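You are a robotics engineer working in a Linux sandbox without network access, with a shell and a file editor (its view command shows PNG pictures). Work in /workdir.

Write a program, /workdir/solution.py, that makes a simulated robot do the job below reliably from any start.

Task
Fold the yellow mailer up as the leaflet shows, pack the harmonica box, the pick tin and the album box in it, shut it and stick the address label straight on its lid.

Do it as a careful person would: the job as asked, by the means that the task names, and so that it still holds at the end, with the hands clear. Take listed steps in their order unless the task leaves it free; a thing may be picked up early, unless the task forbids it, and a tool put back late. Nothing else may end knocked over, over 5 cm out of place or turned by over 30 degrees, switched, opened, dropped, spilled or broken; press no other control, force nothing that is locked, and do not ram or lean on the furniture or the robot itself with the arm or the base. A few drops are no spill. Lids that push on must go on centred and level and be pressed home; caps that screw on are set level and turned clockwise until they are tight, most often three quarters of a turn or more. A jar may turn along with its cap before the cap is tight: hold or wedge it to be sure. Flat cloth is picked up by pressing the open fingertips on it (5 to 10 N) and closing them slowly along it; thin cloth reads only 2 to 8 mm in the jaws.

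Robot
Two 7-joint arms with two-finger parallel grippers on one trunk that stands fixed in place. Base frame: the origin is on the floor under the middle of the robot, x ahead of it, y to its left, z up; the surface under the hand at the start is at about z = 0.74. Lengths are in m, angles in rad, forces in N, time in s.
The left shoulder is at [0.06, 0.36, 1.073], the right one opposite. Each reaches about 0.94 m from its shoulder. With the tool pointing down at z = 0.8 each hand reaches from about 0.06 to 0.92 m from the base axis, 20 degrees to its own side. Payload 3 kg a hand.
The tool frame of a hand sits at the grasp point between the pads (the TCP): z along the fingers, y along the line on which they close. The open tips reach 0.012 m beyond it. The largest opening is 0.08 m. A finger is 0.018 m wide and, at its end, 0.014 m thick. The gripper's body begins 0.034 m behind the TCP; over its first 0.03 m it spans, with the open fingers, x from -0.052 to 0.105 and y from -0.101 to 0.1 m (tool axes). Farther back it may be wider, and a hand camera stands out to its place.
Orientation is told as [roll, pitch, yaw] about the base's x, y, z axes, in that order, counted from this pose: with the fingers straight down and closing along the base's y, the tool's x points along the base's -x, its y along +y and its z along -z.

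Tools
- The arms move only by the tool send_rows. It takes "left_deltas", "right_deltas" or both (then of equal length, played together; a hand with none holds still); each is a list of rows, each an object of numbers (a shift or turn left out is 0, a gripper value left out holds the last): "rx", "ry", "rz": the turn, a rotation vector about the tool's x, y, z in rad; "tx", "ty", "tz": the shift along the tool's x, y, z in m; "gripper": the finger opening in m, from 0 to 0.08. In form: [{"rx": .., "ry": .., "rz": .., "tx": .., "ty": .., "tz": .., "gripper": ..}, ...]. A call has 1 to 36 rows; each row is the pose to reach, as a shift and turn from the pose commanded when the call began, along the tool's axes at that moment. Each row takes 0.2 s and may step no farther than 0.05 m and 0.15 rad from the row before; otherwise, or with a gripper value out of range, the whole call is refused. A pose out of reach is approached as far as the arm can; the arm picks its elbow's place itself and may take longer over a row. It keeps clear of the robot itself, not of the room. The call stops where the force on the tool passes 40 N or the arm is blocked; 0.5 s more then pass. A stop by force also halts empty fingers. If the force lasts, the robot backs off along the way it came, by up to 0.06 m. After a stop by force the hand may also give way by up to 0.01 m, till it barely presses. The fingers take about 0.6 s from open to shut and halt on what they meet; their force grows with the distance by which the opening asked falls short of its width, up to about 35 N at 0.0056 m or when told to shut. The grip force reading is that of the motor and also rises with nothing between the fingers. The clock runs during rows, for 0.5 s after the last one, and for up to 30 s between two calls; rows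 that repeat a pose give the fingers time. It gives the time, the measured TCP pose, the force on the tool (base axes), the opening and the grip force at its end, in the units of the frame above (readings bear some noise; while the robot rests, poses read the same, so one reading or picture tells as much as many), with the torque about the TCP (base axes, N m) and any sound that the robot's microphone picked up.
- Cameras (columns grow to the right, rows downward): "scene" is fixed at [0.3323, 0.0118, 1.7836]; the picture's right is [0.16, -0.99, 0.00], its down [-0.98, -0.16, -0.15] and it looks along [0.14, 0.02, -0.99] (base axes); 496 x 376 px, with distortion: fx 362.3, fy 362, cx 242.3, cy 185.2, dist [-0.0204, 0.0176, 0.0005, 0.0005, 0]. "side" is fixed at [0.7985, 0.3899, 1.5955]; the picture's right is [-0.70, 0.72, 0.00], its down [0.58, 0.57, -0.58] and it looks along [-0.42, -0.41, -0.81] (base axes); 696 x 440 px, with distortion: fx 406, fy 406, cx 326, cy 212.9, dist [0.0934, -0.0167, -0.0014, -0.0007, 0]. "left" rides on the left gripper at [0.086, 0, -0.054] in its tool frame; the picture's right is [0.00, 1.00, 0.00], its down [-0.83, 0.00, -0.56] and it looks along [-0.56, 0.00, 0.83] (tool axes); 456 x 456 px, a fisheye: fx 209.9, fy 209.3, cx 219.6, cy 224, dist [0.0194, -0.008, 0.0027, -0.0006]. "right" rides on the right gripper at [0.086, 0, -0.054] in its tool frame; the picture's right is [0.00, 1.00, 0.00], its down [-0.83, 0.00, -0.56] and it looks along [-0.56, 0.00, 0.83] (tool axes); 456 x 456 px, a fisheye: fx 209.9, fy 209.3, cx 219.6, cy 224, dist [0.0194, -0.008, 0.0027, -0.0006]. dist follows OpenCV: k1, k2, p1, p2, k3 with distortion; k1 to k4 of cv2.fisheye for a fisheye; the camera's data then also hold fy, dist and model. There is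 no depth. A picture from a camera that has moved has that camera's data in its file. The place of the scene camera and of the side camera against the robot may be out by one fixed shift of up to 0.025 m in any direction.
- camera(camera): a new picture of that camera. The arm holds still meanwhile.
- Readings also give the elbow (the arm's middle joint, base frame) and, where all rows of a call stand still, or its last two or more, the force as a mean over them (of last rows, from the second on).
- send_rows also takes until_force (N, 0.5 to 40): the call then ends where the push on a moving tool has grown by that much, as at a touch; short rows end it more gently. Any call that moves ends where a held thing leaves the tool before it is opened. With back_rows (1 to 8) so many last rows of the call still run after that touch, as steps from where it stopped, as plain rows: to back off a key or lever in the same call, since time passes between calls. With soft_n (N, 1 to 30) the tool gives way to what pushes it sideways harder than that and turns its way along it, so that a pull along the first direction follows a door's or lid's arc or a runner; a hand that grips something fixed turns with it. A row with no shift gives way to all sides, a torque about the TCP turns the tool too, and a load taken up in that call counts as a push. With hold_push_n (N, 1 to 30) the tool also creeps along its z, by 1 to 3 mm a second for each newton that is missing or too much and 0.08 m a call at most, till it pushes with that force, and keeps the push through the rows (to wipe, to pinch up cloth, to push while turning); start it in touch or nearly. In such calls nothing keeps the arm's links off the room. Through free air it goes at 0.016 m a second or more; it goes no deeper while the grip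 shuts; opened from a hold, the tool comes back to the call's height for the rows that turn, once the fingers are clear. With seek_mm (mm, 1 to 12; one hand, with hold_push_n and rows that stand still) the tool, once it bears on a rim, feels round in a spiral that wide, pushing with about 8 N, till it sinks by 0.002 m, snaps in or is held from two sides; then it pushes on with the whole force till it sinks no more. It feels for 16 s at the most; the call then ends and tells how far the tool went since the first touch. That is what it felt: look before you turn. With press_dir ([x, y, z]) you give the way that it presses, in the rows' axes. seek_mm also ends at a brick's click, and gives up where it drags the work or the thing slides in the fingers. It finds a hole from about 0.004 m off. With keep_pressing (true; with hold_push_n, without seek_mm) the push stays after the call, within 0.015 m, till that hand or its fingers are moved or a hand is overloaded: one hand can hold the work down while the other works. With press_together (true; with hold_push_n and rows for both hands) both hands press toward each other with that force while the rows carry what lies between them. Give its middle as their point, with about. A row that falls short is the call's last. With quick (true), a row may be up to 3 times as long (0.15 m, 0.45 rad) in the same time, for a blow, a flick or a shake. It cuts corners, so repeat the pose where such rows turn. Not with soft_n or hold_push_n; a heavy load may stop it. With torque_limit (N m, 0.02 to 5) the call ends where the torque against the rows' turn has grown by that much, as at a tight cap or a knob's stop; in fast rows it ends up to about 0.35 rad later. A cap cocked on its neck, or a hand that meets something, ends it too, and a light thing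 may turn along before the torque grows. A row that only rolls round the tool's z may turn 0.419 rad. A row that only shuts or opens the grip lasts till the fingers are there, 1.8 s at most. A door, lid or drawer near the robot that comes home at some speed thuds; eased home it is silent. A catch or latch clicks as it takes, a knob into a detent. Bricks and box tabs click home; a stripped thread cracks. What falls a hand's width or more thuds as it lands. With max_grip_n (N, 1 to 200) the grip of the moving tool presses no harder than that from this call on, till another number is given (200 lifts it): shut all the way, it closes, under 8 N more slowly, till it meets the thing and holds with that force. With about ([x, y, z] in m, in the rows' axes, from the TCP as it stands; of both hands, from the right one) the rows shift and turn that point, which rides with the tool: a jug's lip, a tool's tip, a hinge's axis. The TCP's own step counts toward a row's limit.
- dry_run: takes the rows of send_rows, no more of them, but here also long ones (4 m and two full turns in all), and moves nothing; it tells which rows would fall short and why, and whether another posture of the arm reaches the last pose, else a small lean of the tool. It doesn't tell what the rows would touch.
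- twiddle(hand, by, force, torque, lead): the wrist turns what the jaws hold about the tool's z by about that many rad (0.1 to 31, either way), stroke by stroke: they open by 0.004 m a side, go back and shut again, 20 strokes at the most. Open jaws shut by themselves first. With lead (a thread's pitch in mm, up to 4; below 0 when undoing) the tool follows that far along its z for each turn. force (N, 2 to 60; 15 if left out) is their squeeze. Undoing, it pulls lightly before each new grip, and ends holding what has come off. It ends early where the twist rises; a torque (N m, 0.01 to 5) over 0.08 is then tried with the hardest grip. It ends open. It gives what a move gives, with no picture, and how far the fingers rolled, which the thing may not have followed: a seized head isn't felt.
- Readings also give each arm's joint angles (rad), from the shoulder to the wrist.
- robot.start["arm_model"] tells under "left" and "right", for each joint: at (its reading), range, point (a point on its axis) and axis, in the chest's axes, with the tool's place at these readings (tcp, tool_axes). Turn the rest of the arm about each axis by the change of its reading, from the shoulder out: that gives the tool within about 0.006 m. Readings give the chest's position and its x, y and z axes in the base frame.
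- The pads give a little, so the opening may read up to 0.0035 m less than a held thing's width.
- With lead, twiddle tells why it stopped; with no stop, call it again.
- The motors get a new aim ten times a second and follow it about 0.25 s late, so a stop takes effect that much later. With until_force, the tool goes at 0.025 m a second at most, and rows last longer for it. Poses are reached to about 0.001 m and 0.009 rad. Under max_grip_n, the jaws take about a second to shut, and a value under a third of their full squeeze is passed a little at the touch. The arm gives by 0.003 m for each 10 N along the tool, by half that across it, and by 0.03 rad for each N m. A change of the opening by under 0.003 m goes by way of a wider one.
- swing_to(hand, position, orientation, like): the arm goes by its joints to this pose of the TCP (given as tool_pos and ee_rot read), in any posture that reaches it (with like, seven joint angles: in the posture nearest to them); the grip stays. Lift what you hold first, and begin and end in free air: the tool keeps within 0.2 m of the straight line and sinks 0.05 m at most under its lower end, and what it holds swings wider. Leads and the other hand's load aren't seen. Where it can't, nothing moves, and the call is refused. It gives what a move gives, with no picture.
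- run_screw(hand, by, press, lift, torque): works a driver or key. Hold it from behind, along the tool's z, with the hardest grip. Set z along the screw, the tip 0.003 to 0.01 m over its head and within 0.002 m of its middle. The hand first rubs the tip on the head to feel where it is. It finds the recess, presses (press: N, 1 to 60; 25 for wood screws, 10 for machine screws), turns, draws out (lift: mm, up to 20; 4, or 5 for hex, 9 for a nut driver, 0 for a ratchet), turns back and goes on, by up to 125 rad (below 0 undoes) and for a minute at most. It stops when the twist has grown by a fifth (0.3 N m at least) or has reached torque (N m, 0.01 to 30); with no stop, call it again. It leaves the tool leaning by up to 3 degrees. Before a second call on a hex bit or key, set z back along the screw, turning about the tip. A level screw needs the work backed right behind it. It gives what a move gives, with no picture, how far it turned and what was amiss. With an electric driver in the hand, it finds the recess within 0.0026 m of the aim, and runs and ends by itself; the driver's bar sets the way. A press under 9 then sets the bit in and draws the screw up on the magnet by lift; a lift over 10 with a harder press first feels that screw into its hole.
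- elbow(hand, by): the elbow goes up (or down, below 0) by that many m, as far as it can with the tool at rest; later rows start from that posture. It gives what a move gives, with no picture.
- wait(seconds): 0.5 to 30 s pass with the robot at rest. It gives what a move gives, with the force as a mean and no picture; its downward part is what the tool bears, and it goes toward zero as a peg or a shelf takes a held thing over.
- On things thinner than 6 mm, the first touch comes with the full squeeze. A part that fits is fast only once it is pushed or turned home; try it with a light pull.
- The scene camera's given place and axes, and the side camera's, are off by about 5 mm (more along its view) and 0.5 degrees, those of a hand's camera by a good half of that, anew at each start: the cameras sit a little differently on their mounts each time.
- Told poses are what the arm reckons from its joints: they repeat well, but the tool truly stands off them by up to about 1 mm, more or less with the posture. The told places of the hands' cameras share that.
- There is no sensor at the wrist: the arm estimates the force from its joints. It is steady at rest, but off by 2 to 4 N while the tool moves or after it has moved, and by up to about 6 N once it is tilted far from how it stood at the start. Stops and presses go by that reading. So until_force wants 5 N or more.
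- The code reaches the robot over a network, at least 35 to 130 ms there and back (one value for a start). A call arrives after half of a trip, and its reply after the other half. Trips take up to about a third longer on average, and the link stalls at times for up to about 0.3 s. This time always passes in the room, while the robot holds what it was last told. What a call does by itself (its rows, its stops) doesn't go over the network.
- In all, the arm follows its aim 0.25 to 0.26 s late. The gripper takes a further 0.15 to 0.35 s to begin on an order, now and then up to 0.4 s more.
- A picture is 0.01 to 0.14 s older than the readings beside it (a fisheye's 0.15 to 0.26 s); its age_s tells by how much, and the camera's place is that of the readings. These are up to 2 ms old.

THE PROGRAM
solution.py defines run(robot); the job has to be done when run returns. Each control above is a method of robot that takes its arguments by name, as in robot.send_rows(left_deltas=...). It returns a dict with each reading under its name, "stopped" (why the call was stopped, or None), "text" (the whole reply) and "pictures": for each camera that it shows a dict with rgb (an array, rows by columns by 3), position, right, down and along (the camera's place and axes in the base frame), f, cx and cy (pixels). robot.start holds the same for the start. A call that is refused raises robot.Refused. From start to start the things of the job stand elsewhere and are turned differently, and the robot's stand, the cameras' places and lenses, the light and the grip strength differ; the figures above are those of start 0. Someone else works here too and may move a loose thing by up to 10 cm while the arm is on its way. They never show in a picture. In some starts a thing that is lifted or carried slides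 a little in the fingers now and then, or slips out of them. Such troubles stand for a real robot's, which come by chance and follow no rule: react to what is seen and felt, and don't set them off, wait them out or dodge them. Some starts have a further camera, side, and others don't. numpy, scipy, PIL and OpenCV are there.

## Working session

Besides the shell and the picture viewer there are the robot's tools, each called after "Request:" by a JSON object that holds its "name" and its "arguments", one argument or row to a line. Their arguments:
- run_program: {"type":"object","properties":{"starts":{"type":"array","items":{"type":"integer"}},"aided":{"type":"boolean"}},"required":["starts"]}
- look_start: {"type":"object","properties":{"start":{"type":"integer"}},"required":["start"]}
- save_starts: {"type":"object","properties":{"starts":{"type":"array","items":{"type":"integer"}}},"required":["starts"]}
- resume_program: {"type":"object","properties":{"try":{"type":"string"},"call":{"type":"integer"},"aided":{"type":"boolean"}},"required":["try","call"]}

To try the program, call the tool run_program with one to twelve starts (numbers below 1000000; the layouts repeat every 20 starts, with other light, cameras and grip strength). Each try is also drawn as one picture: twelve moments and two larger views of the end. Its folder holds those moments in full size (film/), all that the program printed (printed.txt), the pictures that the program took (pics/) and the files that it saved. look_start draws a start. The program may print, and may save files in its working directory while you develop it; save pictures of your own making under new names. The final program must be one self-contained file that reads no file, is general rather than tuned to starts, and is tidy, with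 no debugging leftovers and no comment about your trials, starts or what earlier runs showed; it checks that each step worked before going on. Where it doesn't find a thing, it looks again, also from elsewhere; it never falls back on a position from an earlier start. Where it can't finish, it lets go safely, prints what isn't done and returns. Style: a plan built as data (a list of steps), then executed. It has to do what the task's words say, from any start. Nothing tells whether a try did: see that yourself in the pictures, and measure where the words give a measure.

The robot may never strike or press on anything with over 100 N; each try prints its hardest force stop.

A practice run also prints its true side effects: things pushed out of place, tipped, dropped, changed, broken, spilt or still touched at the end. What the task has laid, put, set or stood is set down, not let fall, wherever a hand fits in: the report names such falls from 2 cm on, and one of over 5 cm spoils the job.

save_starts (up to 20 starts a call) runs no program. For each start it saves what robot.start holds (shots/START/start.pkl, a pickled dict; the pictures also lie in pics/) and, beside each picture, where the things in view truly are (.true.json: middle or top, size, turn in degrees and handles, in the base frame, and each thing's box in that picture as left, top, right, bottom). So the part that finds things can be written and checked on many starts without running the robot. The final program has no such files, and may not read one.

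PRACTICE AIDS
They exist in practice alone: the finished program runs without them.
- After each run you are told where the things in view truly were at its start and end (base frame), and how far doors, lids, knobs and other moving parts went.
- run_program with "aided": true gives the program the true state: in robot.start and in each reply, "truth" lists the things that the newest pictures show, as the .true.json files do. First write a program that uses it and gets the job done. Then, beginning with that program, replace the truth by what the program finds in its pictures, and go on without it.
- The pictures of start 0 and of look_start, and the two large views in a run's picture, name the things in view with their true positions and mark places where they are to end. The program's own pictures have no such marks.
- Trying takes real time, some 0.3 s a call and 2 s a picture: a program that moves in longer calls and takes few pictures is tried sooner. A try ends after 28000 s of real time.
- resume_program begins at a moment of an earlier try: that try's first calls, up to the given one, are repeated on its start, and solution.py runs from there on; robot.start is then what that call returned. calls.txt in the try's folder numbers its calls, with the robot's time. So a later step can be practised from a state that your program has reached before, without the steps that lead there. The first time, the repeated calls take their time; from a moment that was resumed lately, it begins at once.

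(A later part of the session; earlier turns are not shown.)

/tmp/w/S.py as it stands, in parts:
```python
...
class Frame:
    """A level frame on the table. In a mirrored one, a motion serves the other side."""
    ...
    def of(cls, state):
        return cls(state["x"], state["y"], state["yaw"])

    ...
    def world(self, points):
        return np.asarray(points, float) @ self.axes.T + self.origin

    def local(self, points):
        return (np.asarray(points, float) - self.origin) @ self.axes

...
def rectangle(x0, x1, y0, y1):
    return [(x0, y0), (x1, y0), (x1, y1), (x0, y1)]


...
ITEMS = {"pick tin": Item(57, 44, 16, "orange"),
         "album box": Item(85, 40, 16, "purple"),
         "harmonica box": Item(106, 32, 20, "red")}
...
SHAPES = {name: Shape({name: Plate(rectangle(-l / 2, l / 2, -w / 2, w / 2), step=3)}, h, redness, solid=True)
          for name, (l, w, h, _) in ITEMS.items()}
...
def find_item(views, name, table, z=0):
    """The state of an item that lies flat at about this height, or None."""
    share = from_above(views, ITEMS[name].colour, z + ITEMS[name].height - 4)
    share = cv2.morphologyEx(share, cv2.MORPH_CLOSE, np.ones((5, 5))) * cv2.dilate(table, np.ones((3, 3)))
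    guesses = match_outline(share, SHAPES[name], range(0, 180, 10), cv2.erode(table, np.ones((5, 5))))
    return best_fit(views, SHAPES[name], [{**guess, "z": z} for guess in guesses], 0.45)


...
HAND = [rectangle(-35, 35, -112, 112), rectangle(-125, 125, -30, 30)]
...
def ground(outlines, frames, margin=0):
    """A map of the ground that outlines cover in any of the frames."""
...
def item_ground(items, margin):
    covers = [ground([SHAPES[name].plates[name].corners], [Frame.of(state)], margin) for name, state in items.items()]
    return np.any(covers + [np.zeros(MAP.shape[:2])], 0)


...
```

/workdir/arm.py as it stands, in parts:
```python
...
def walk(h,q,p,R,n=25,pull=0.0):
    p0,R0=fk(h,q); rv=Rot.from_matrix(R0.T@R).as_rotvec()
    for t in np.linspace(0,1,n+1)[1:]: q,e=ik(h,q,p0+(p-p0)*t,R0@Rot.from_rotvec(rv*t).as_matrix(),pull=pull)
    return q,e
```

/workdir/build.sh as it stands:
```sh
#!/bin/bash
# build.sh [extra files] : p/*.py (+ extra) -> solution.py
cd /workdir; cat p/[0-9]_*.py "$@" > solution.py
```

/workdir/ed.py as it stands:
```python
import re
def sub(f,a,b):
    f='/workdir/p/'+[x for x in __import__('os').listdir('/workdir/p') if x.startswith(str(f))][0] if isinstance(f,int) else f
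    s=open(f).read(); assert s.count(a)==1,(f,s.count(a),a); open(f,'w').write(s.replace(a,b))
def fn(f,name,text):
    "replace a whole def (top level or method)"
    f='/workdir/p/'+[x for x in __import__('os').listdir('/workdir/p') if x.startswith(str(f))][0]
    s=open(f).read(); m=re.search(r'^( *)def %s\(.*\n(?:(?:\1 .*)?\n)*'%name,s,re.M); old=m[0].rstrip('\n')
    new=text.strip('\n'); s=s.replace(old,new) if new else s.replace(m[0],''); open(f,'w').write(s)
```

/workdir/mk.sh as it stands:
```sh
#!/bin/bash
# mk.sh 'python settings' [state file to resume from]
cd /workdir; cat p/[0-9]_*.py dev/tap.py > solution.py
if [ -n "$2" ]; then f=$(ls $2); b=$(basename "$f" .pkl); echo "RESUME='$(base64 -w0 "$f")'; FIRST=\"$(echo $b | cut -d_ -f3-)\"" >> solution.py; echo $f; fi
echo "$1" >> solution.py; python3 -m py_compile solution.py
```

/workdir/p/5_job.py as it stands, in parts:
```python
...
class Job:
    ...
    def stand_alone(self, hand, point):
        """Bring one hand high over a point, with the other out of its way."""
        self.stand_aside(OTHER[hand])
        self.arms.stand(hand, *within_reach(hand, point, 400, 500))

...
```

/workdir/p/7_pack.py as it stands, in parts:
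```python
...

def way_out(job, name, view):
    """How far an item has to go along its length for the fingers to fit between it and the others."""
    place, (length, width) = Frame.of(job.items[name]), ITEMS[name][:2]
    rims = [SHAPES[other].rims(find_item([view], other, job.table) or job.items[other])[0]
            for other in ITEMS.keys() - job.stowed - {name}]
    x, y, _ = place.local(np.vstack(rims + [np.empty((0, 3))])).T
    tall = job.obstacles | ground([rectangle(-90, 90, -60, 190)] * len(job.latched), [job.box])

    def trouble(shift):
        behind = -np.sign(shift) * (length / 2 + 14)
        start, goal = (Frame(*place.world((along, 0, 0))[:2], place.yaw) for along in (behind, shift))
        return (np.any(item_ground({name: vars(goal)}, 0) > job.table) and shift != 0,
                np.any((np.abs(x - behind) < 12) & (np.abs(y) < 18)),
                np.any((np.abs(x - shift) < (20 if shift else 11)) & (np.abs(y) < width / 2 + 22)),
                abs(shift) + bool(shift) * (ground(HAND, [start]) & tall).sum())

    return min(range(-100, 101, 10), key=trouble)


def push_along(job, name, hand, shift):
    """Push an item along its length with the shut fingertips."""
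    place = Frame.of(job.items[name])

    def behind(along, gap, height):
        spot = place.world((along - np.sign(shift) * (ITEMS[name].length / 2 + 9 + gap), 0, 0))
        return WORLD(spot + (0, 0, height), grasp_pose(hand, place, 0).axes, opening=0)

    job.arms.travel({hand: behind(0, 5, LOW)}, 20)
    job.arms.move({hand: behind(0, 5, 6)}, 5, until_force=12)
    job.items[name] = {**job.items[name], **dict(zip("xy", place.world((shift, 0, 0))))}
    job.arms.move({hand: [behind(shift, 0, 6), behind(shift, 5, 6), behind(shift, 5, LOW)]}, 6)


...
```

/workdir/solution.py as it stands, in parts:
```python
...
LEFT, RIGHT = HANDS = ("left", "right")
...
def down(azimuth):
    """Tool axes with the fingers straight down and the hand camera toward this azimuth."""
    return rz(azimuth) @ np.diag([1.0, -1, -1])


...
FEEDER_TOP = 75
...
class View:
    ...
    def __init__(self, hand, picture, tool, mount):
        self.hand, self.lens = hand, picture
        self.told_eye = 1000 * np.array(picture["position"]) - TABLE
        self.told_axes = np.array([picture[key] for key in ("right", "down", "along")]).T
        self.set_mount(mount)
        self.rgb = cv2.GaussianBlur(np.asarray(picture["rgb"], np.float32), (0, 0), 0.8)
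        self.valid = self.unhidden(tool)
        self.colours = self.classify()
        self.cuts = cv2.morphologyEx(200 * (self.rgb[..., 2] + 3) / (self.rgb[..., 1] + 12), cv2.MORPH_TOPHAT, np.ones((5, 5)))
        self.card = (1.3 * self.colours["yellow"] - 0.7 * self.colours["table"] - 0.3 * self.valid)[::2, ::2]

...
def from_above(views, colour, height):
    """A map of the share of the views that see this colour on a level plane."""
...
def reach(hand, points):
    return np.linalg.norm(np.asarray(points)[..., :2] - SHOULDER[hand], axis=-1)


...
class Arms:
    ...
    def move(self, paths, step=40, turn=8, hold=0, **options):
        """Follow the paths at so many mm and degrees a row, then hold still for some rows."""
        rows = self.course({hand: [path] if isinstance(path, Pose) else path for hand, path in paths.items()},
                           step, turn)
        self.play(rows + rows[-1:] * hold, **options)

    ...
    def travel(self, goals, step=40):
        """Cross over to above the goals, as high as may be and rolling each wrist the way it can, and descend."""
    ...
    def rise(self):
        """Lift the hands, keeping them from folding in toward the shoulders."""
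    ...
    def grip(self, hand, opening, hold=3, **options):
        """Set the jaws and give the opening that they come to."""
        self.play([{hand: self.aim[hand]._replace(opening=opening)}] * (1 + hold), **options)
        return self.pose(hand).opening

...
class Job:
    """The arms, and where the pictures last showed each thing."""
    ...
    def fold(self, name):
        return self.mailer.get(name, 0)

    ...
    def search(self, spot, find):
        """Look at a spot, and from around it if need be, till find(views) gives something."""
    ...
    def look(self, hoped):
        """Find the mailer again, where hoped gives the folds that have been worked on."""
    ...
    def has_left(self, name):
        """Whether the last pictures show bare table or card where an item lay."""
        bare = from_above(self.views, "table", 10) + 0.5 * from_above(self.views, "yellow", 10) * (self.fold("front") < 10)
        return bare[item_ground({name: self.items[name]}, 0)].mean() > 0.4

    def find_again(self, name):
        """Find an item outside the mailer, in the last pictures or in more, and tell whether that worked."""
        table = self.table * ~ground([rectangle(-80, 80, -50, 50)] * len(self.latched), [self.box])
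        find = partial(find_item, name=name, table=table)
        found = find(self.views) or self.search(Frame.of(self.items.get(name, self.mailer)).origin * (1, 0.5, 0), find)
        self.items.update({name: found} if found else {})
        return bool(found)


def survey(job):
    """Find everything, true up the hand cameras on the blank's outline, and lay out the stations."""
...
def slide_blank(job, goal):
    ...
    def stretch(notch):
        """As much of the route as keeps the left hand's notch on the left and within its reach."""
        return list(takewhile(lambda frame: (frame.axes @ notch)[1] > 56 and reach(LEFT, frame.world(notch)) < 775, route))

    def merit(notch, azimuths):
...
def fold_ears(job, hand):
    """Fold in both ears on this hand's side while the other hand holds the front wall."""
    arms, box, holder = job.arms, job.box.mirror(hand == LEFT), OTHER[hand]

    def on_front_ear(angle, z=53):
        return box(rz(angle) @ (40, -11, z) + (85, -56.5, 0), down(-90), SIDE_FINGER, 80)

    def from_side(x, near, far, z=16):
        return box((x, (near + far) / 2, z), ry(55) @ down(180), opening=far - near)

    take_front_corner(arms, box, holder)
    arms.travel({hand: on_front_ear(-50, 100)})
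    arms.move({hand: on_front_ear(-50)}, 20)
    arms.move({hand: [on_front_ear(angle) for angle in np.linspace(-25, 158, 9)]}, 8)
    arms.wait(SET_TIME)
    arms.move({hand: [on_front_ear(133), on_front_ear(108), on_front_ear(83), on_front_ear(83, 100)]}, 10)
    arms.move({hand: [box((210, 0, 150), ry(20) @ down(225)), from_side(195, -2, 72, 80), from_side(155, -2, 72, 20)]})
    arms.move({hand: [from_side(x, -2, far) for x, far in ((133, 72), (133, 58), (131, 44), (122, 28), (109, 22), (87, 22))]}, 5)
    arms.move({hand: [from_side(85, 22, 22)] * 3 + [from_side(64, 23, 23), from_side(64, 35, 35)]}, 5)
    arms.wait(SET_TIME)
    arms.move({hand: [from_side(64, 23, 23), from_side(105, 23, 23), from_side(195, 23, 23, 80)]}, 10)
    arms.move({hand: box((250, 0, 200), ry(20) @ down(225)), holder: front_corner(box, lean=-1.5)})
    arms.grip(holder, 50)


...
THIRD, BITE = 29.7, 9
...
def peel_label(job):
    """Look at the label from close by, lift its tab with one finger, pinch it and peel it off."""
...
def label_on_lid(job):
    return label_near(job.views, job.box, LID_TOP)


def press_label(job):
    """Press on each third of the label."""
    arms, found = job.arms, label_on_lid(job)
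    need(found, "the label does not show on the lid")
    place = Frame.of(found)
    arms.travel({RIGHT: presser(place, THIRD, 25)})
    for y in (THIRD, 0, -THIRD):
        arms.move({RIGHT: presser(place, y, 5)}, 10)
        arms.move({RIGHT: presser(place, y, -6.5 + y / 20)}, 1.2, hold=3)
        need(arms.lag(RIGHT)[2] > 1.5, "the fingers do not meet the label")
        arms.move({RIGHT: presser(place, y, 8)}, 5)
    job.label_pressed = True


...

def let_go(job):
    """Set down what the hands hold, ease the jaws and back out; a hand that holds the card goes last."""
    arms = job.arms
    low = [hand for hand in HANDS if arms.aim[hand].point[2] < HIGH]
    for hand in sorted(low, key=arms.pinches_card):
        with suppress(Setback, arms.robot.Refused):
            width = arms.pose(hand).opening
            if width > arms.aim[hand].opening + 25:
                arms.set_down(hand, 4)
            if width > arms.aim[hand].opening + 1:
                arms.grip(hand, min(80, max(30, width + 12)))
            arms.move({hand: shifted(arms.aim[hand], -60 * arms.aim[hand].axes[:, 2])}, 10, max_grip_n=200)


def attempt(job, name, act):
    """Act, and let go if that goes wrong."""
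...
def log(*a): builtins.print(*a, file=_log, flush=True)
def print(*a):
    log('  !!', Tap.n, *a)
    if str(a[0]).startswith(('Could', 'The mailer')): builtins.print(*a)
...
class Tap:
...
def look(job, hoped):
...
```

View /workdir/runs/041_start509/film.png

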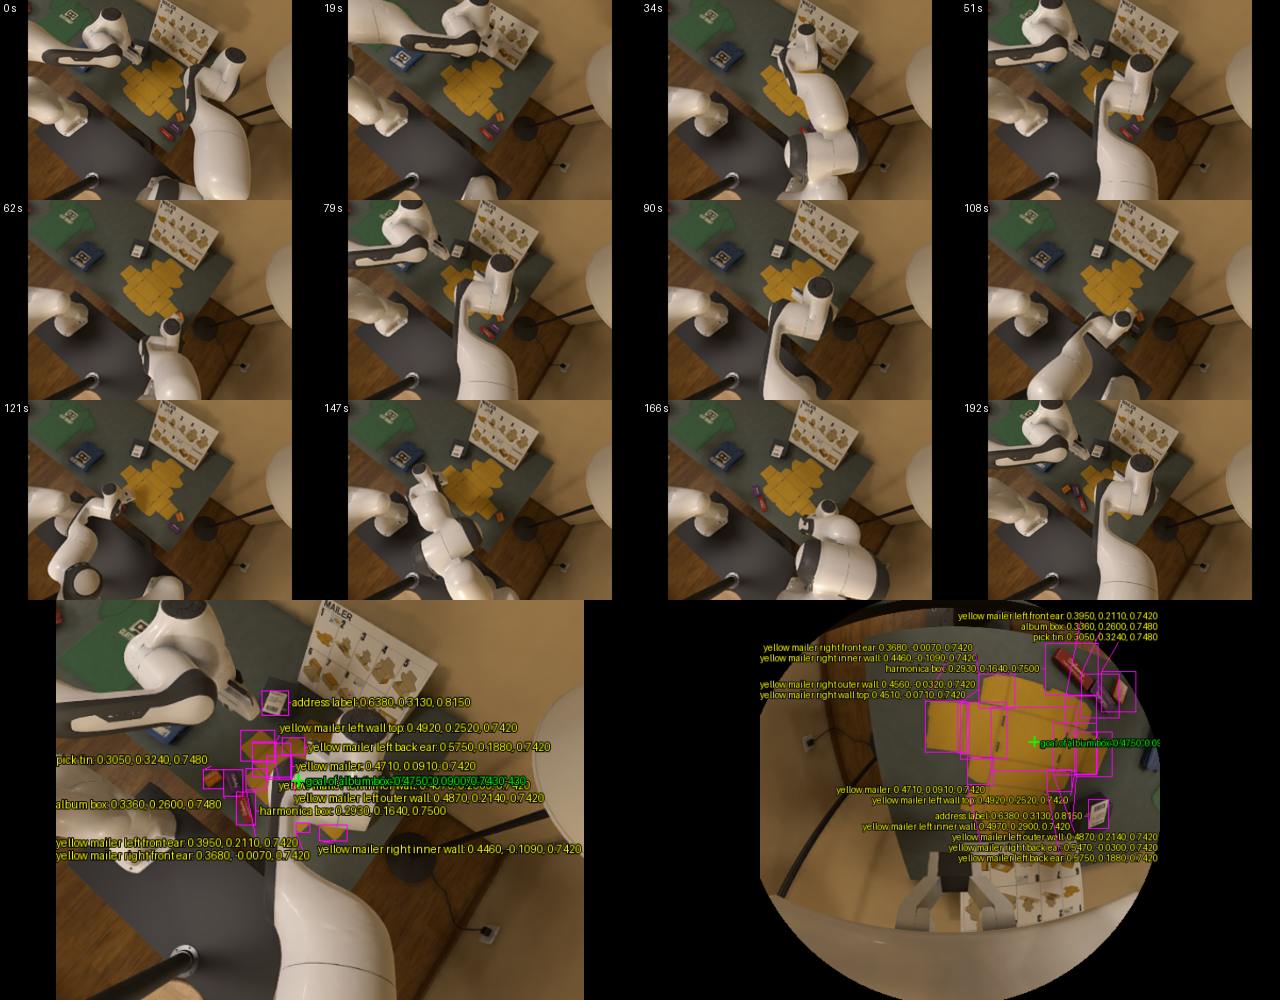

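```bash
cd /workdir && cat > /tmp/e.py <<'E'
from ed import *
fn(7,'way_out','''
def way_out(job, name, view):
    """How far an item has to go along its length for the fingers to fit between it and the others."""
    place, (length, width) = Frame.of(job.items[name]), ITEMS[name][:2]
    rims = [SHAPES[other].rims(find_item([view], other, job.table) or job.items[other])[0]
            for other in ITEMS.keys() - job.stowed - {name}]
    x, y, _ = place.local(np.vstack(rims + [np.empty((0, 3))])).T
    beside, in_line = x[np.abs(y) < width / 2 + 22], x[np.abs(y) < 18]
    tall = job.obstacles | ground([rectangle(-90, 90, -60, 190)] * len(job.latched), [job.box])

    def trouble(shift):
        behind = -np.sign(shift) * (length / 2 + 14)
        start, goal = (Frame(*place.world((along, 0, 0))[:2], place.yaw) for along in (behind, shift))
        off_table = np.any(item_ground({name: vars(goal)}, 0) > job.table)
        return (off_table, np.any(np.abs(in_line - behind) < 12), np.any(np.abs(beside - shift) < 20),
                abs(shift) + (ground(HAND, [start]) & tall).sum())

    return min(np.r_[-100:0:10, 10:101:10], key=trouble) if np.any(np.abs(beside) < 11) else 0
''')
sub(7,'''    job.items[name] = {**job.items[name], **dict(zip("xy", place.world((shift, 0, 0))))}
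''','''    job.items[name].update(zip("xy", place.world((shift, 0, 0))))
''')
E
PYTHONPATH=/workdir python3 /tmp/e.py; grep -h "force on the tool" runs/040_*/log.txt runs/037_*/log.txt | grep '!!' | grep -v "as much as" | cut -c1-220; ls runs/040_start519
```

```text
  !! 110 raise the front wall: stopped in row 8 (right hand): the force on the tool passed its limit at 40 N (the readings are from after the stop); the commanded pose is now the measured one
  !! 233 roll the left side wall: stopped in row 6 (left hand): the force on the tool passed its limit at 40 N (the readings are from after the stop); the commanded pose is now the measured one
  !! 98 bring the mailer to where its walls can be worked on: stopped in row 17 (left hand): the force on the tool passed its limit at 40 N (the readings are from after the stop); the commanded pose is now the measured o
  !! 79 bring the mailer to where its walls can be worked on: stopped in row 19 (left hand): the force on the tool passed its limit at 40 N (the readings are from after the stop); the commanded pose is now the measured o
  !! 97 raise the front wall: stopped in row 4 (right hand): the force on the tool passed its limit at 40 N (the readings are from after the stop); the commanded pose is now the measured one
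  !! 91 bring the mailer to where its walls can be worked on: stopped in row 19 (left hand): the force on the tool passed its limit at 40 N (the readings are from after the stop); the commanded pose is now the measured o
  !! 258 roll the left side wall: stopped in row 22 (left hand): the force on the tool passed its limit at 40 N (the readings are from after the stop); the commanded pose is now the measured one
  !! 273 roll the left side wall: stopped in row 4 (left hand): the force on the tool passed its limit at 40 N (the readings are from after the stop); the commanded pose is now the measured one
  !! 94 bring the mailer to where its walls can be worked on: stopped in row 18 (left hand): the force on the tool passed its limit at 40 N (the readings are from after the stop); the commanded pose is now the measured o
  !! 125 raise the front wall: stopped in row 6 (right hand): the force on the tool passed its limit at 40 N (the readings are from after the stop); the commanded pose is now the measured one
  !! 97 raise the front wall: stopped in row 21 (right hand): the force on the tool passed its limit at 40 N (the readings are from after the stop); the commanded pose is now the measured one
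  !! 153 raise the front wall: stopped in row 18 (right hand): the force on the tool passed its limit at 40 N (the readings are from after the stop); the commanded pose is now the measured one
  !! 98 bring the mailer to where its walls can be worked on: stopped in row 19 (right hand): the force on the tool passed its limit at 40 N (the readings are from after the stop); the commanded pose is now the measured 
  !! 125 raise the front wall: stopped in row 5 (right hand): the force on the tool passed its limit at 40 N (the readings are from after the stop); the commanded pose is now the measured one
  !! 97 raise the front wall: stopped in row 4 (right hand): the force on the tool passed its limit at 40 N (the readings are from after the stop); the commanded pose is now the measured one
  !! 79 bring the mailer to where its walls can be worked on: stopped in row 18 (right hand): the force on the tool passed its limit at 40 N (the readings are from after the stop); the commanded pose is now the measured 
  !! 99 raise the front wall: stopped in row 5 (right hand): the force on the tool passed its limit at 40 N (the readings are from after the stop); the commanded pose is now the measured one
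  !! 144 crease the back wall: stopped in row 1 (left hand): the force on the tool passed its limit at 40 N (the readings are from after the stop); the commanded pose is now the measured one
calls.txt
film
film.png
log.txt
looks.jsonl
pics
printed.txt
replies.jsonl
solution.py
state_132_crease_the_back_wall.pkl
state_132_raise_the_front_wall.pkl
state_150_raise_the_back_wall.pkl
state_164_square_the_front_wall.pkl
state_178_fold_in_the_left_ears.pkl
state_216_fold_in_the_right_ears.pkl
state_237_roll_the_left_side_wall.pkl
state_30_raise_the_front_wall.pkl
```

```bash
cd /workdir && cat > /tmp/e.py <<'E'
from ed import *
sub(8,'''def press_label(job):''','''def put_label_back(job):
    """Let a label that is still in the jaws down on its feeder."""
    if job.label_taken and not label_on_lid(job):
        feeder = Frame.of(job.label)
        job.arms.rise()
        job.stand_alone(LEFT, feeder.origin)
        job.arms.travel({LEFT: feeder((0, THIRD, FEEDER_TOP + 2 * THIRD), down(-90))}, 20)
        job.arms.grip(LEFT, 30)
        job.arms.rise()


def press_label(job):''')
sub(9,'''            let_go(job)
            print(f"Could not''','''            let_go(job)
            attempt(job, "put the label back", put_label_back)
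            print(f"Could not''')
s=open('/workdir/p/5_job.py').read().rstrip('\n')+'\n\n'; open('/workdir/p/5_job.py','w').write(s)
E
PYTHONPATH=/workdir python3 /tmp/e.py; ./build.sh; python3 -m pyflakes solution.py 2>&1 | head; awk 'length>120{print FILENAME":"FNR": "length}' p/*.py; python3 - <<'E'
import re,ast,collections
s=open('/workdir/solution.py').read()
t=ast.parse(s)
names=[n.name for n in ast.walk(t) if isinstance(n,(ast.FunctionDef,ast.ClassDef))]+[x.id for n in t.body if isinstance(n,ast.Assign) for tg in n.targets for x in ast.walk(tg) if isinstance(x,ast.Name)]
print([n for n in names if len(re.findall(r'\b%s\b'%n,s))<2])
print([n for n,c in collections.Counter(n.name for n in t.body if isinstance(n,ast.FunctionDef)).items() if c>1])
# unused locals / args
for f in ast.walk(t):
    if isinstance(f,ast.FunctionDef):
        st={x.id for x in ast.walk(f) if isinstance(x,ast.Name) and isinstance(x.ctx,ast.Store)}|{a.arg for a in f.args.args}
        ld={x.id for x in ast.walk(f) if isinstance(x,ast.Name) and isinstance(x.ctx,ast.Load)}
        u=st-ld-{'_','self'}
        if u: print(f.name,u)
for m in re.finditer(r'\n*# -{20}',s): print(m[0].count('\n'),end=' ')
print(len(re.findall(r'\n{4,}',s)))
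E
```

```text
python3.13: No module named pyflakes
p/2_see.py:20: 127
p/5_job.py:69: 123
p/6_fold.py:17: 123
p/6_fold.py:206: 129
['__call__']
[]
3 3 3 3 3 3 3 3 4 3 1
```

```bash
cd /workdir && cat > /tmp/e.py <<'E'
from ed import *
import glob
sub(2,'''        self.cuts = cv2.morphologyEx(200 * (self.rgb[..., 2] + 3) / (self.rgb[..., 1] + 12), cv2.MORPH_TOPHAT, np.ones((5, 5)))
''','''        paleness = 200 * (self.rgb[..., 2] + 3) / (self.rgb[..., 1] + 12)
        self.cuts = cv2.morphologyEx(paleness, cv2.MORPH_TOPHAT, np.ones((5, 5)))
''')
sub(5,'''        found = find(self.views) or self.search(Frame.of(self.items.get(name, self.mailer)).origin * (1, 0.5, 0), find)
''','''        last_seen = Frame.of(self.items.get(name, self.mailer)).origin
        found = find(self.views) or self.search(last_seen * (1, 0.5, 0), find)
''')
sub(5,'''        bare = from_above(self.views, "table", 10) + 0.5 * from_above(self.views, "yellow", 10) * (self.fold("front") < 10)
''','''        flat = self.fold("front") < 10
        bare = from_above(self.views, "table", 10) + 0.5 * flat * from_above(self.views, "yellow", 10)
''')
sub(6,'''        return list(takewhile(lambda frame: (frame.axes @ notch)[1] > 56 and reach(LEFT, frame.world(notch)) < 775, route))
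''','''        return list(takewhile(lambda at: (at.axes @ notch)[1] > 56 and reach(LEFT, at.world(notch)) < 775, route))
''')
sub(6,'''    arms.move({hand: [from_side(x, -2, far) for x, far in ((133, 72), (133, 58), (131, 44), (122, 28), (109, 22), (87, 22))]}, 5)
''','''    sweep = ((133, 72), (133, 58), (131, 44), (122, 28), (109, 22), (87, 22))
    arms.move({hand: [from_side(x, -2, far) for x, far in sweep]}, 5)
''')
for i,f in enumerate(sorted(glob.glob('/workdir/p/*.py'))):
    s=open(f).read().strip('\n'); open(f,'w').write(('\n' if i else '')+s+('\n\n' if i<8 else '\n'))
E
PYTHONPATH=/workdir python3 /tmp/e.py; awk 'length>120{print FILENAME":"FNR": "length}' p/*.py; ./mk.sh 'USE_TRUTH=False'; cat >> solution.py <<'E'
def run(robot):
    job = Job(Tap(robot))
    try:
        survey(job); job.look({})
        peel_label(job); job.look({})
        put_label_back(job); job.look({})
        log(Tap.T['address label'])
    except Exception: log(traceback.format_exc())
E
```

```text
(no output)
```

Request:
{"name": "run_program", "arguments": {
  "starts": [0],
  "aided": true
}}

```text
start 0: the program ran to its end; ended at 115 s after 55 calls; force stops 1, the hardest at 40 N; side effects: order label is still touched; picture: runs/042_start0/film.png
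truly, at the start (base frame, m): yellow mailer middle [0.486, 0.079, 0.742], turned 138.0 degrees; harmonica box middle [0.305, -0.247, 0.75], turned 3.0 degrees; yellow mailer inside top [0.483, 0.076, 0.743], turned 138.0 degrees; pick tin middle [0.629, -0.18, 0.748], turned 91.0 degrees; album box middle [0.439, -0.325, 0.748], turned 93.0 degrees; address label middle [0.527, 0.345, 0.815], turned -90.0 degrees; yellow mailer right front ear middle [0.465, 0.22, 0.742], turned to -0.0 degrees (shut 90.0, open 0.0); yellow mailer front wall middle [0.548, 0.147, 0.742], turned to -0.0 degrees (shut 90.0, open 0.0); yellow mailer right outer wall middle [0.394, 0.162, 0.742], turned to 0.0 degrees (shut 90.0, open 0.0); label feeder middle [0.566, 0.345, 0.777], turned -90.0 degrees; yellow mailer right wall top middle [0.365, 0.188, 0.742], turned to -0.0 degrees (shut 90.0, open 0.0); yellow mailer right inner wall middle [0.337, 0.214, 0.742], turned to -0.0 degrees (shut 90.0, open 0.0); yellow mailer right back ear middle [0.344, 0.086, 0.742], turned to -0.0 degrees (shut 90.0, open 0.0); yellow mailer left front ear middle [0.628, 0.072, 0.742], turned to -0.0 degrees (shut 90.0, open 0.0); yellow mailer back wall middle [0.424, 0.011, 0.742], turned to -0.0 degrees (shut 90.0, open 0.0); yellow mailer left outer wall middle [0.578, -0.004, 0.742], turned to 0.0 degrees (shut 90.0, open 0.0)
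truly, at the end (base frame, m): yellow mailer middle [0.486, 0.079, 0.742], turned 138.0 degrees; harmonica box middle [0.305, -0.247, 0.75], turned 3.0 degrees; yellow mailer inside top [0.483, 0.076, 0.743], turned 138.0 degrees; pick tin middle [0.629, -0.18, 0.748], turned 91.0 degrees; album box middle [0.439, -0.325, 0.748], turned 93.0 degrees; address label middle [0.558, 0.346, 0.859], turned 180.0 degrees; label feeder middle [0.566, 0.345, 0.777], turned -90.0 degrees; yellow mailer right front ear middle [0.465, 0.22, 0.742], turned to -0.0 degrees (shut 90.0, open 0.0); yellow mailer front wall middle [0.548, 0.147, 0.742], turned to -0.0 degrees (shut 90.0, open 0.0); folded blue t-shirt middle [0.4, 0.51, 0.771], turned -89.0 degrees; folded blue t-shirt middle [0.41, 0.514, 0.75], turned -91.0 degrees; yellow mailer right outer wall middle [0.394, 0.162, 0.742], turned to 0.0 degrees (shut 90.0, open 0.0); yellow mailer right wall top middle [0.365, 0.188, 0.742], turned to -0.0 degrees (shut 90.0, open 0.0); yellow mailer right inner wall middle [0.337, 0.214, 0.742], turned to -0.0 degrees (shut 90.0, open 0.0); yellow mailer left front ear middle [0.628, 0.072, 0.742], turned to -0.0 degrees (shut 90.0, open 0.0); yellow mailer right back ear middle [0.344, 0.086, 0.742], turned to -0.0 degrees (shut 90.0, open 0.0)
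truly, parts that move: yellow mailer right front ear turns from 90 (shut) to 0 (open) degrees: -0 at the start, -0 to -0 on the way, -0 at the end; yellow mailer front wall turns from 90 (shut) to 0 (open) degrees: -0 at the start, -0 to -0 on the way, -0 at the end; yellow mailer right outer wall turns from 90 (shut) to 0 (open) degrees: 0 at the start, 0 to 0 on the way, 0 at the end; yellow mailer right wall top turns from 90 (shut) to 0 (open) degrees: -0 at the start, -0 to -0 on the way, -0 at the end; yellow mailer right inner wall turns from 90 (shut) to 0 (open) degrees: -0 at the start, -0 to -0 on the way, -0 at the end; yellow mailer right back ear turns from 90 (shut) to 0 (open) degrees: -0 at the start, -0 to -0 on the way, -0 at the end; yellow mailer left front ear turns from 90 (shut) to 0 (open) degrees: -0 at the start, -0 to -0 on the way, -0 at the end; yellow mailer back wall turns from 90 (shut) to 0 (open) degrees: -0 at the start, -0 to -0 on the way, -0 at the end
```

```bash
cd /workdir && cat runs/042_start0/log.txt | cut -c1-250
```

```text
  look 30 x=486 y=79 yaw=138 | sup 0.97 
  look 51  | sup 0.98 
    55 put_label_back:1594 F 0 1 stopped in row 12 (left hand): the force on the tool passed its limit at 40 N (the readings are from after the  
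Traceback (most recent call last):
  File "solution.py", line 1820, in run
    put_label_back(job); job.look({})
    ~~~~~~~~~~~~~~^^^^^
  File "solution.py", line 1594, in put_label_back
    job.arms.travel({LEFT: feeder((0, THIRD, FEEDER_TOP + 2 * THIRD), down(-90))}, 20)
    ~~~~~~~~~~~~~~~^^^^^^^^^^^^^^^^^^^^^^^^^^^^^^^^^^^^^^^^^^^^^^^^^^^^^^^^^^^^^^^^^^^
  File "solution.py", line 650, in travel
    self.move(paths, step)
    ~~~~~~~~~^^^^^^^^^^^^^
  File "solution.py", line 629, in move
    self.play(rows + rows[-1:] * hold, **options)
    ~~~~~~~~~^^^^^^^^^^^^^^^^^^^^^^^^^^^^^^^^^^^^
  File "solution.py", line 622, in play
    need(harmless, stopped or "a pose was out of reach")
    ~~~~^^^^^^^^^^^^^^^^^^^^^^^^^^^^^^^^^^^^^^^^^^^^^^^^
  File "solution.py", line 29, in need
    raise Setback(trouble)
<run_path>.Setback: stopped in row 12 (left hand): the force on the tool passed its limit at 40 N (the readings are from after the stop); the commanded pose is now the measured one
```

```bash
cd /workdir && cat > /tmp/e.py <<'E'
from ed import *
sub(8,"FEEDER_TOP + 2 * THIRD), down(-90))","FEEDER_TOP + 3 * THIRD), down(-90))")
E
PYTHONPATH=/workdir python3 /tmp/e.py; ./mk.sh 'USE_TRUTH=False'; cat >> solution.py <<'E'
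def run(robot):
    job = Job(Tap(robot))
    try:
        survey(job); job.look({})
        peel_label(job); job.look({})
        put_label_back(job); job.look({})
        log(Tap.T['address label'])
    except Exception: log(traceback.format_exc())
E
```

```text
(no output)
```

Request:
{"name": "run_program", "arguments": {
  "starts": [0],
  "aided": true
}}

```text
start 0: the program ran to its end; ended at 116 s after 62 calls; force stops 0; side effects: order label is still touched; picture: runs/043_start0/film.png
truly, at the start (base frame, m): yellow mailer middle [0.486, 0.079, 0.742], turned 138.0 degrees; harmonica box middle [0.305, -0.247, 0.75], turned 3.0 degrees; yellow mailer inside top [0.483, 0.076, 0.743], turned 138.0 degrees; pick tin middle [0.629, -0.18, 0.748], turned 91.0 degrees; album box middle [0.439, -0.325, 0.748], turned 93.0 degrees; address label middle [0.527, 0.345, 0.815], turned -90.0 degrees; yellow mailer right front ear middle [0.465, 0.22, 0.742], turned to -0.0 degrees (shut 90.0, open 0.0); yellow mailer front wall middle [0.548, 0.147, 0.742], turned to -0.0 degrees (shut 90.0, open 0.0); yellow mailer right outer wall middle [0.394, 0.162, 0.742], turned to 0.0 degrees (shut 90.0, open 0.0); label feeder middle [0.566, 0.345, 0.777], turned -90.0 degrees; yellow mailer right wall top middle [0.365, 0.188, 0.742], turned to -0.0 degrees (shut 90.0, open 0.0); yellow mailer right inner wall middle [0.337, 0.214, 0.742], turned to -0.0 degrees (shut 90.0, open 0.0); yellow mailer right back ear middle [0.344, 0.086, 0.742], turned to -0.0 degrees (shut 90.0, open 0.0); yellow mailer left front ear middle [0.628, 0.072, 0.742], turned to -0.0 degrees (shut 90.0, open 0.0); yellow mailer back wall middle [0.424, 0.011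, 0.742], turned to -0.0 degrees (shut 90.0, open 0.0); yellow mailer left outer wall middle [0.578, -0.004, 0.742], turned to 0.0 degrees (shut 90.0, open 0.0)
truly, at the end (base frame, m): yellow mailer middle [0.486, 0.079, 0.742], turned 138.0 degrees; harmonica box middle [0.305, -0.247, 0.75], turned 3.0 degrees; yellow mailer inside top [0.483, 0.076, 0.743], turned 138.0 degrees; pick tin middle [0.629, -0.18, 0.748], turned 91.0 degrees; album box middle [0.439, -0.325, 0.748], turned 93.0 degrees; address label middle [0.421, 0.237, 1.025], turned -180.0 degrees; yellow mailer left lid wing middle [0.44, -0.125, 0.742], turned to -0.0 degrees (shut 90.0, open 0.0); yellow mailer right front ear middle [0.465, 0.22, 0.742], turned to -0.0 degrees (shut 90.0, open 0.0); yellow mailer right wall top middle [0.365, 0.188, 0.742], turned to -0.0 degrees (shut 90.0, open 0.0); yellow mailer right outer wall middle [0.394, 0.162, 0.742], turned to 0.0 degrees (shut 90.0, open 0.0); yellow mailer right inner wall middle [0.337, 0.214, 0.742], turned to -0.0 degrees (shut 90.0, open 0.0); yellow mailer lid middle [0.363, -0.056, 0.742], turned to -0.0 degrees (shut 90.0, open 0.0); yellow mailer left back ear middle [0.507, -0.062, 0.742], turned to -0.0 degrees (shut 90.0, open 0.0); yellow mailer tuck flap middle [0.305, -0.12, 0.741], turned to 0.0 degrees (shut 90.0, open 0.0); label feeder middle [0.566, 0.345, 0.777], turned -90.0 degrees; yellow mailer back wall middle [0.424, 0.011, 0.742], turned to -0.0 degrees (shut 90.0, open 0.0)
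truly, parts that move: yellow mailer right front ear turns from 90 (shut) to 0 (open) degrees: -0 at the start, -0 to -0 on the way, -0 at the end; yellow mailer front wall turns from 90 (shut) to 0 (open) degrees: -0 at the start, -0 to -0 on the way, -0 at the end; yellow mailer right outer wall turns from 90 (shut) to 0 (open) degrees: 0 at the start, 0 to 0 on the way, 0 at the end; yellow mailer right wall top turns from 90 (shut) to 0 (open) degrees: -0 at the start, -0 to -0 on the way, -0 at the end; yellow mailer right inner wall turns from 90 (shut) to 0 (open) degrees: -0 at the start, -0 to -0 on the way, -0 at the end; yellow mailer right back ear turns from 90 (shut) to 0 (open) degrees: -0 at the start, -0 to -0 on the way, -0 at the end; yellow mailer left front ear turns from 90 (shut) to 0 (open) degrees: -0 at the start, -0 to -0 on the way, -0 at the end; yellow mailer back wall turns from 90 (shut) to 0 (open) degrees: -0 at the start, -0 to -0 on the way, -0 at the end
```

```bash
cd /workdir && cat > /tmp/e.py <<'E'
from ed import *
fn(8,'put_label_back','')
sub(9,'''            attempt(job, "put the label back", put_label_back)
''','')
E
PYTHONPATH=/workdir python3 /tmp/e.py; ./build.sh; python3 -c "import solution"; sed -n '/^def label_on_lid/,/^def press_label/p' solution.py; tail -5 solution.py; rm -rf bak_044; cp -r p bak_044
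```

```text
def label_on_lid(job):
    return label_near(job.views, job.box, LID_TOP)


def press_label(job):
            let_go(job)
            print(f"Could not {step.name}: {trouble}")
            print("Not done: " + "; ".join(left.name for left in PLAN[number:]))
            return
    print("The mailer is folded, packed, shut and labelled.")
```

Request:
{"name": "run_program", "arguments": {
  "starts": [609,619,606,607,611,612,613,615,616,618,604,610]
}}

```text
start 609: the program ran to its end; ended at 1257 s after 533 calls; force stops 0; side effects: none; picture: runs/044_start609/film.png
truly, at the start (base frame, m): yellow mailer middle [0.471, 0.091, 0.742], turned -97.0 degrees; harmonica box middle [0.318, -0.183, 0.75], turned 88.0 degrees; yellow mailer inside top [0.475, 0.09, 0.743], turned -97.0 degrees; pick tin middle [0.459, -0.188, 0.748], turned -125.0 degrees; album box middle [0.38, -0.203, 0.748], turned -91.0 degrees; address label middle [0.638, 0.314, 0.815], turned -70.0 degrees; label feeder middle [0.674, 0.327, 0.777], turned -70.0 degrees; yellow mailer left back ear middle [0.575, 0.189, 0.742], turned to -0.0 degrees (shut 90.0, open 0.0); yellow mailer right lid wing middle [0.639, -0.035, 0.742], turned to -0.0 degrees (shut 90.0, open 0.0); yellow mailer left lid wing middle [0.665, 0.171, 0.742], turned to -0.0 degrees (shut 90.0, open 0.0); yellow mailer left wall top middle [0.492, 0.252, 0.742], turned to -0.0 degrees (shut 90.0, open 0.0); yellow mailer left outer wall middle [0.487, 0.214, 0.742], turned to 0.0 degrees (shut 90.0, open 0.0); yellow mailer left inner wall middle [0.496, 0.29, 0.742], turned to -0.0 degrees (shut 90.0, open 0.0); yellow mailer right back ear middle [0.548, -0.03, 0.742],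 turned to -0.0 degrees (shut 90.0, open 0.0); yellow mailer right inner wall middle [0.446, -0.109, 0.742], turned to -0.0 degrees (shut 90.0, open 0.0); yellow mailer back wall middle [0.563, 0.079, 0.742], turned to -0.0 degrees (shut 90.0, open 0.0)
truly, at the end (base frame, m): yellow mailer middle [0.468, -0.035, 0.741], turned -179.0 degrees; harmonica box middle [0.468, -0.039, 0.769], turned 0.0 degrees; yellow mailer inside top [0.468, -0.039, 0.743], turned -179.0 degrees; pick tin middle [0.444, -0.037, 0.751], turned 91.0 degrees; album box middle [0.493, -0.034, 0.751], turned -89.0 degrees; address label middle [0.448, -0.035, 0.812], turned -180.0 degrees; yellow mailer right wall top middle [0.383, -0.036, 0.813], turned to 87.9 degrees (shut 90.0, open 0.0); yellow mailer lid middle [0.468, -0.037, 0.81], turned to 92.8 degrees (shut 90.0, open 0.0); yellow mailer front wall middle [0.468, 0.021, 0.777], turned to 90.4 degrees (shut 90.0, open 0.0); yellow mailer tuck flap middle [0.468, 0.018, 0.776], turned to 86.7 degrees (shut 90.0, open 0.0); yellow mailer right front ear middle [0.383, -0.005, 0.775], turned to 89.5 degrees (shut 90.0, open 0.0); yellow mailer left wall top middle [0.554, -0.034, 0.813], turned to 87.4 degrees (shut 90.0, open 0.0); yellow mailer right lid wing middle [0.394, -0.039, 0.784], turned to 96.6 degrees (shut 90.0, open 0.0); yellow mailer right inner wall middle [0.387, -0.036, 0.778], turned to 91.5 degrees (shut 90.0, open 0.0); yellow mailer right outer wall middle [0.38, -0.036, 0.777], turned to 89.6 degrees (shut 90.0, open 0.0); yellow mailer back wall middle [0.469, -0.092, 0.777], turned to 89.6 degrees (shut 90.0, open 0.0)
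truly, parts that move: yellow mailer left back ear turns from 90 (shut) to 0 (open) degrees: -0 at the start, -7.6 to 146.5 on the way, 89.5 at the end; yellow mailer right lid wing turns from 90 (shut) to 0 (open) degrees: -0 at the start, -0 to 165.5 on the way, 96.6 at the end; yellow mailer left lid wing turns from 90 (shut) to 0 (open) degrees: -0 at the start, -0 to 166.1 on the way, 97.1 at the end; yellow mailer left wall top turns from 90 (shut) to 0 (open) degrees: -0 at the start, -0 to 89.1 on the way, 87.4 at the end; yellow mailer left outer wall turns from 90 (shut) to 0 (open) degrees: 0 at the start, 0 to 90.4 on the way, 89.6 at the end; yellow mailer left inner wall turns from 90 (shut) to 0 (open) degrees: -0 at the start, -0 to 120.6 on the way, 91.9 at the end; yellow mailer right back ear turns from 90 (shut) to 0 (open) degrees: -0 at the start, -7.6 to 143.3 on the way, 89.5 at the end; yellow mailer right inner wall turns from 90 (shut) to 0 (open) degrees: -0 at the start, -0 to 111.7 on the way, 91.5 at the end
make room: stopped in row 4 (right hand): the held thing left the tool; the commanded pose is now the measured one
pack the album box: stopped in row 15 (left hand): the held thing left the tool; the commanded pose is now the measured one
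The mailer is folded, packed, shut and labelled.

start 619: the program ran to its end; ended at 1305 s after 549 calls; force stops 1, the hardest at 40 N; side effects: none; picture: runs/044_start619/film.png
truly, at the start (base frame, m): yellow mailer middle [0.48, -0.084, 0.742], turned 9.0 degrees; harmonica box middle [0.302, -0.297, 0.75], turned 80.0 degrees; yellow mailer inside top [0.479, -0.08, 0.743], turned 9.0 degrees; pick tin middle [0.48, -0.298, 0.748], turned -98.0 degrees; album box middle [0.603, -0.323, 0.748], turned -30.0 degrees; address label middle [0.527, 0.345, 0.815], turned -90.0 degrees; leaflet middle [0.874, 0.02, 0.873], turned -90.0 degrees; yellow mailer right lid wing middle [0.553, 0.113, 0.742], turned to -0.0 degrees (shut 90.0, open 0.0); yellow mailer right back ear middle [0.574, 0.023, 0.742], turned to -0.0 degrees (shut 90.0, open 0.0); label feeder middle [0.566, 0.345, 0.777], turned -90.0 degrees; yellow mailer right inner wall middle [0.678, -0.051, 0.742], turned to -0.0 degrees (shut 90.0, open 0.0); yellow mailer right wall top middle [0.641, -0.057, 0.742], turned to -0.0 degrees (shut 90.0, open 0.0); yellow mailer right outer wall middle [0.602, -0.064, 0.742], turned to 0.0 degrees (shut 90.0, open 0.0); yellow mailer lid middle [0.45, 0.096, 0.742], turned to -0.0 degrees (shut 90.0, open 0.0); yellow mailer tuck flap middle [0.436, 0.182, 0.741], turned to 0.0 degrees (shut 90.0, open 0.0); yellow mailer back wall middle [0.465, 0.007, 0.742], turned to -0.0 degrees (shut 90.0, open 0.0)
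truly, at the end (base frame, m): yellow mailer middle [0.473, -0.038, 0.741], turned -180.0 degrees; harmonica box middle [0.472, -0.041, 0.769], turned 0.0 degrees; yellow mailer inside top [0.473, -0.042, 0.743], turned -180.0 degrees; pick tin middle [0.447, -0.037, 0.751], turned -90.0 degrees; album box middle [0.498, -0.036, 0.751], turned 90.0 degrees; address label middle [0.45, -0.038, 0.812], turned -179.0 degrees; yellow mailer right wall top middle [0.388, -0.039, 0.813], turned to 88.7 degrees (shut 90.0, open 0.0); yellow mailer lid middle [0.473, -0.041, 0.81], turned to 93.8 degrees (shut 90.0, open 0.0); yellow mailer front wall middle [0.472, 0.018, 0.777], turned to 89.9 degrees (shut 90.0, open 0.0); yellow mailer tuck flap middle [0.473, 0.014, 0.776], turned to 85.6 degrees (shut 90.0, open 0.0); yellow mailer right front ear middle [0.388, -0.007, 0.776], turned to 89.5 degrees (shut 90.0, open 0.0); yellow mailer right lid wing middle [0.399, -0.043, 0.784], turned to 97.8 degrees (shut 90.0, open 0.0); yellow mailer left wall top middle [0.558, -0.038, 0.813], turned to 86.6 degrees (shut 90.0, open 0.0); yellow mailer right inner wall middle [0.391, -0.039, 0.778], turned to 90.7 degrees (shut 90.0, open 0.0); yellow mailer right outer wall middle [0.384, -0.039, 0.777], turned to 89.6 degrees (shut 90.0, open 0.0); yellow mailer back wall middle [0.473, -0.095, 0.777], turned to 88.6 degrees (shut 90.0, open 0.0)
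truly, parts that move: yellow mailer right lid wing turns from 90 (shut) to 0 (open) degrees: -0 at the start, -0 to 167.4 on the way, 97.8 at the end; yellow mailer right back ear turns from 90 (shut) to 0 (open) degrees: -0 at the start, -8 to 144.1 on the way, 89.5 at the end; yellow mailer right inner wall turns from 90 (shut) to 0 (open) degrees: -0 at the start, -0 to 103.7 on the way, 90.7 at the end; yellow mailer right wall top turns from 90 (shut) to 0 (open) degrees: -0 at the start, -0.9 to 89.9 on the way, 88.7 at the end; yellow mailer right outer wall turns from 90 (shut) to 0 (open) degrees: 0 at the start, -0.7 to 90.4 on the way, 89.6 at the end; yellow mailer lid turns from 90 (shut) to 0 (open) degrees: -0 at the start, -87.9 to 94.2 on the way, 93.8 at the end; yellow mailer tuck flap turns from 90 (shut) to 0 (open) degrees: 0 at the start, -0.9 to 111.7 on the way, 85.6 at the end; yellow mailer back wall turns from 90 (shut) to 0 (open) degrees: -0 at the start, -0 to 140.1 on the way, 88.6 at the end
bring the mailer to where its walls can be worked on: stopped in row 18 (right hand): the force on the tool passed its limit at 40 N (the readings are from after the stop); the commanded pose is now the measured one
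The mailer is folded, packed, shut and labelled.

start 606: the program ran to its end; ended at 1258 s after 529 calls; force stops 0; side effects: none; picture: runs/044_start606/film.png
truly, at the start (base frame, m): yellow mailer middle [0.372, 0.004, 0.742], turned -77.0 degrees; harmonica box middle [0.613, -0.15, 0.75], turned 16.0 degrees; yellow mailer inside top [0.376, 0.004, 0.743], turned -77.0 degrees; pick tin middle [0.328, -0.285, 0.748], turned -117.0 degrees; album box middle [0.627, -0.249, 0.748], turned -71.0 degrees; address label middle [0.598, 0.3, 0.815], turned -66.0 degrees; yellow mailer tuck flap middle [0.634, 0.065, 0.741], turned to 0.0 degrees (shut 90.0, open 0.0); yellow mailer left lid wing middle [0.526, 0.146, 0.742], turned to -0.0 degrees (shut 90.0, open 0.0); label feeder middle [0.634, 0.316, 0.777], turned -66.0 degrees; yellow mailer lid middle [0.549, 0.045, 0.742], turned to -0.0 degrees (shut 90.0, open 0.0); yellow mailer right inner wall middle [0.418, -0.192, 0.742], turned to -0.0 degrees (shut 90.0, open 0.0); yellow mailer left back ear middle [0.435, 0.131, 0.742], turned to -0.0 degrees (shut 90.0, open 0.0); yellow mailer back wall middle [0.462, 0.025, 0.742], turned to -0.0 degrees (shut 90.0, open 0.0); yellow mailer right lid wing middle [0.573, -0.056, 0.742], turned to -0.0 degrees (shut 90.0, open 0.0); yellow mailer right wall top middle [0.409, -0.155, 0.742], turned to -0.0 degrees (shut 90.0, open 0.0); yellow mailer right back ear middle [0.485, -0.083, 0.742], turned to -0.0 degrees (shut 90.0, open 0.0)
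truly, at the end (base frame, m): yellow mailer middle [0.468, -0.052, 0.741], turned -179.0 degrees; harmonica box middle [0.469, -0.056, 0.769], turned 1.0 degrees; yellow mailer inside top [0.468, -0.056, 0.743], turned -179.0 degrees; pick tin middle [0.443, -0.055, 0.751], turned 91.0 degrees; album box middle [0.493, -0.053, 0.751], turned -90.0 degrees; address label middle [0.445, -0.049, 0.812], turned -179.0 degrees; yellow mailer right wall top middle [0.383, -0.054, 0.813], turned to 88.4 degrees (shut 90.0, open 0.0); yellow mailer lid middle [0.468, -0.055, 0.81], turned to 93.5 degrees (shut 90.0, open 0.0); yellow mailer front wall middle [0.467, 0.004, 0.777], turned to 90.1 degrees (shut 90.0, open 0.0); yellow mailer tuck flap middle [0.467, 0.0, 0.776], turned to 85.9 degrees (shut 90.0, open 0.0); yellow mailer right front ear middle [0.382, -0.022, 0.776], turned to 89.5 degrees (shut 90.0, open 0.0); yellow mailer left wall top middle [0.553, -0.051, 0.813], turned to 87.0 degrees (shut 90.0, open 0.0); yellow mailer right lid wing middle [0.394, -0.058, 0.784], turned to 97.1 degrees (shut 90.0, open 0.0); yellow mailer right inner wall middle [0.387, -0.054, 0.778], turned to 91.0 degrees (shut 90.0, open 0.0); yellow mailer right outer wall middle [0.379, -0.054, 0.777], turned to 89.6 degrees (shut 90.0, open 0.0); yellow mailer back wall middle [0.469, -0.11, 0.777], turned to 88.9 degrees (shut 90.0, open 0.0)
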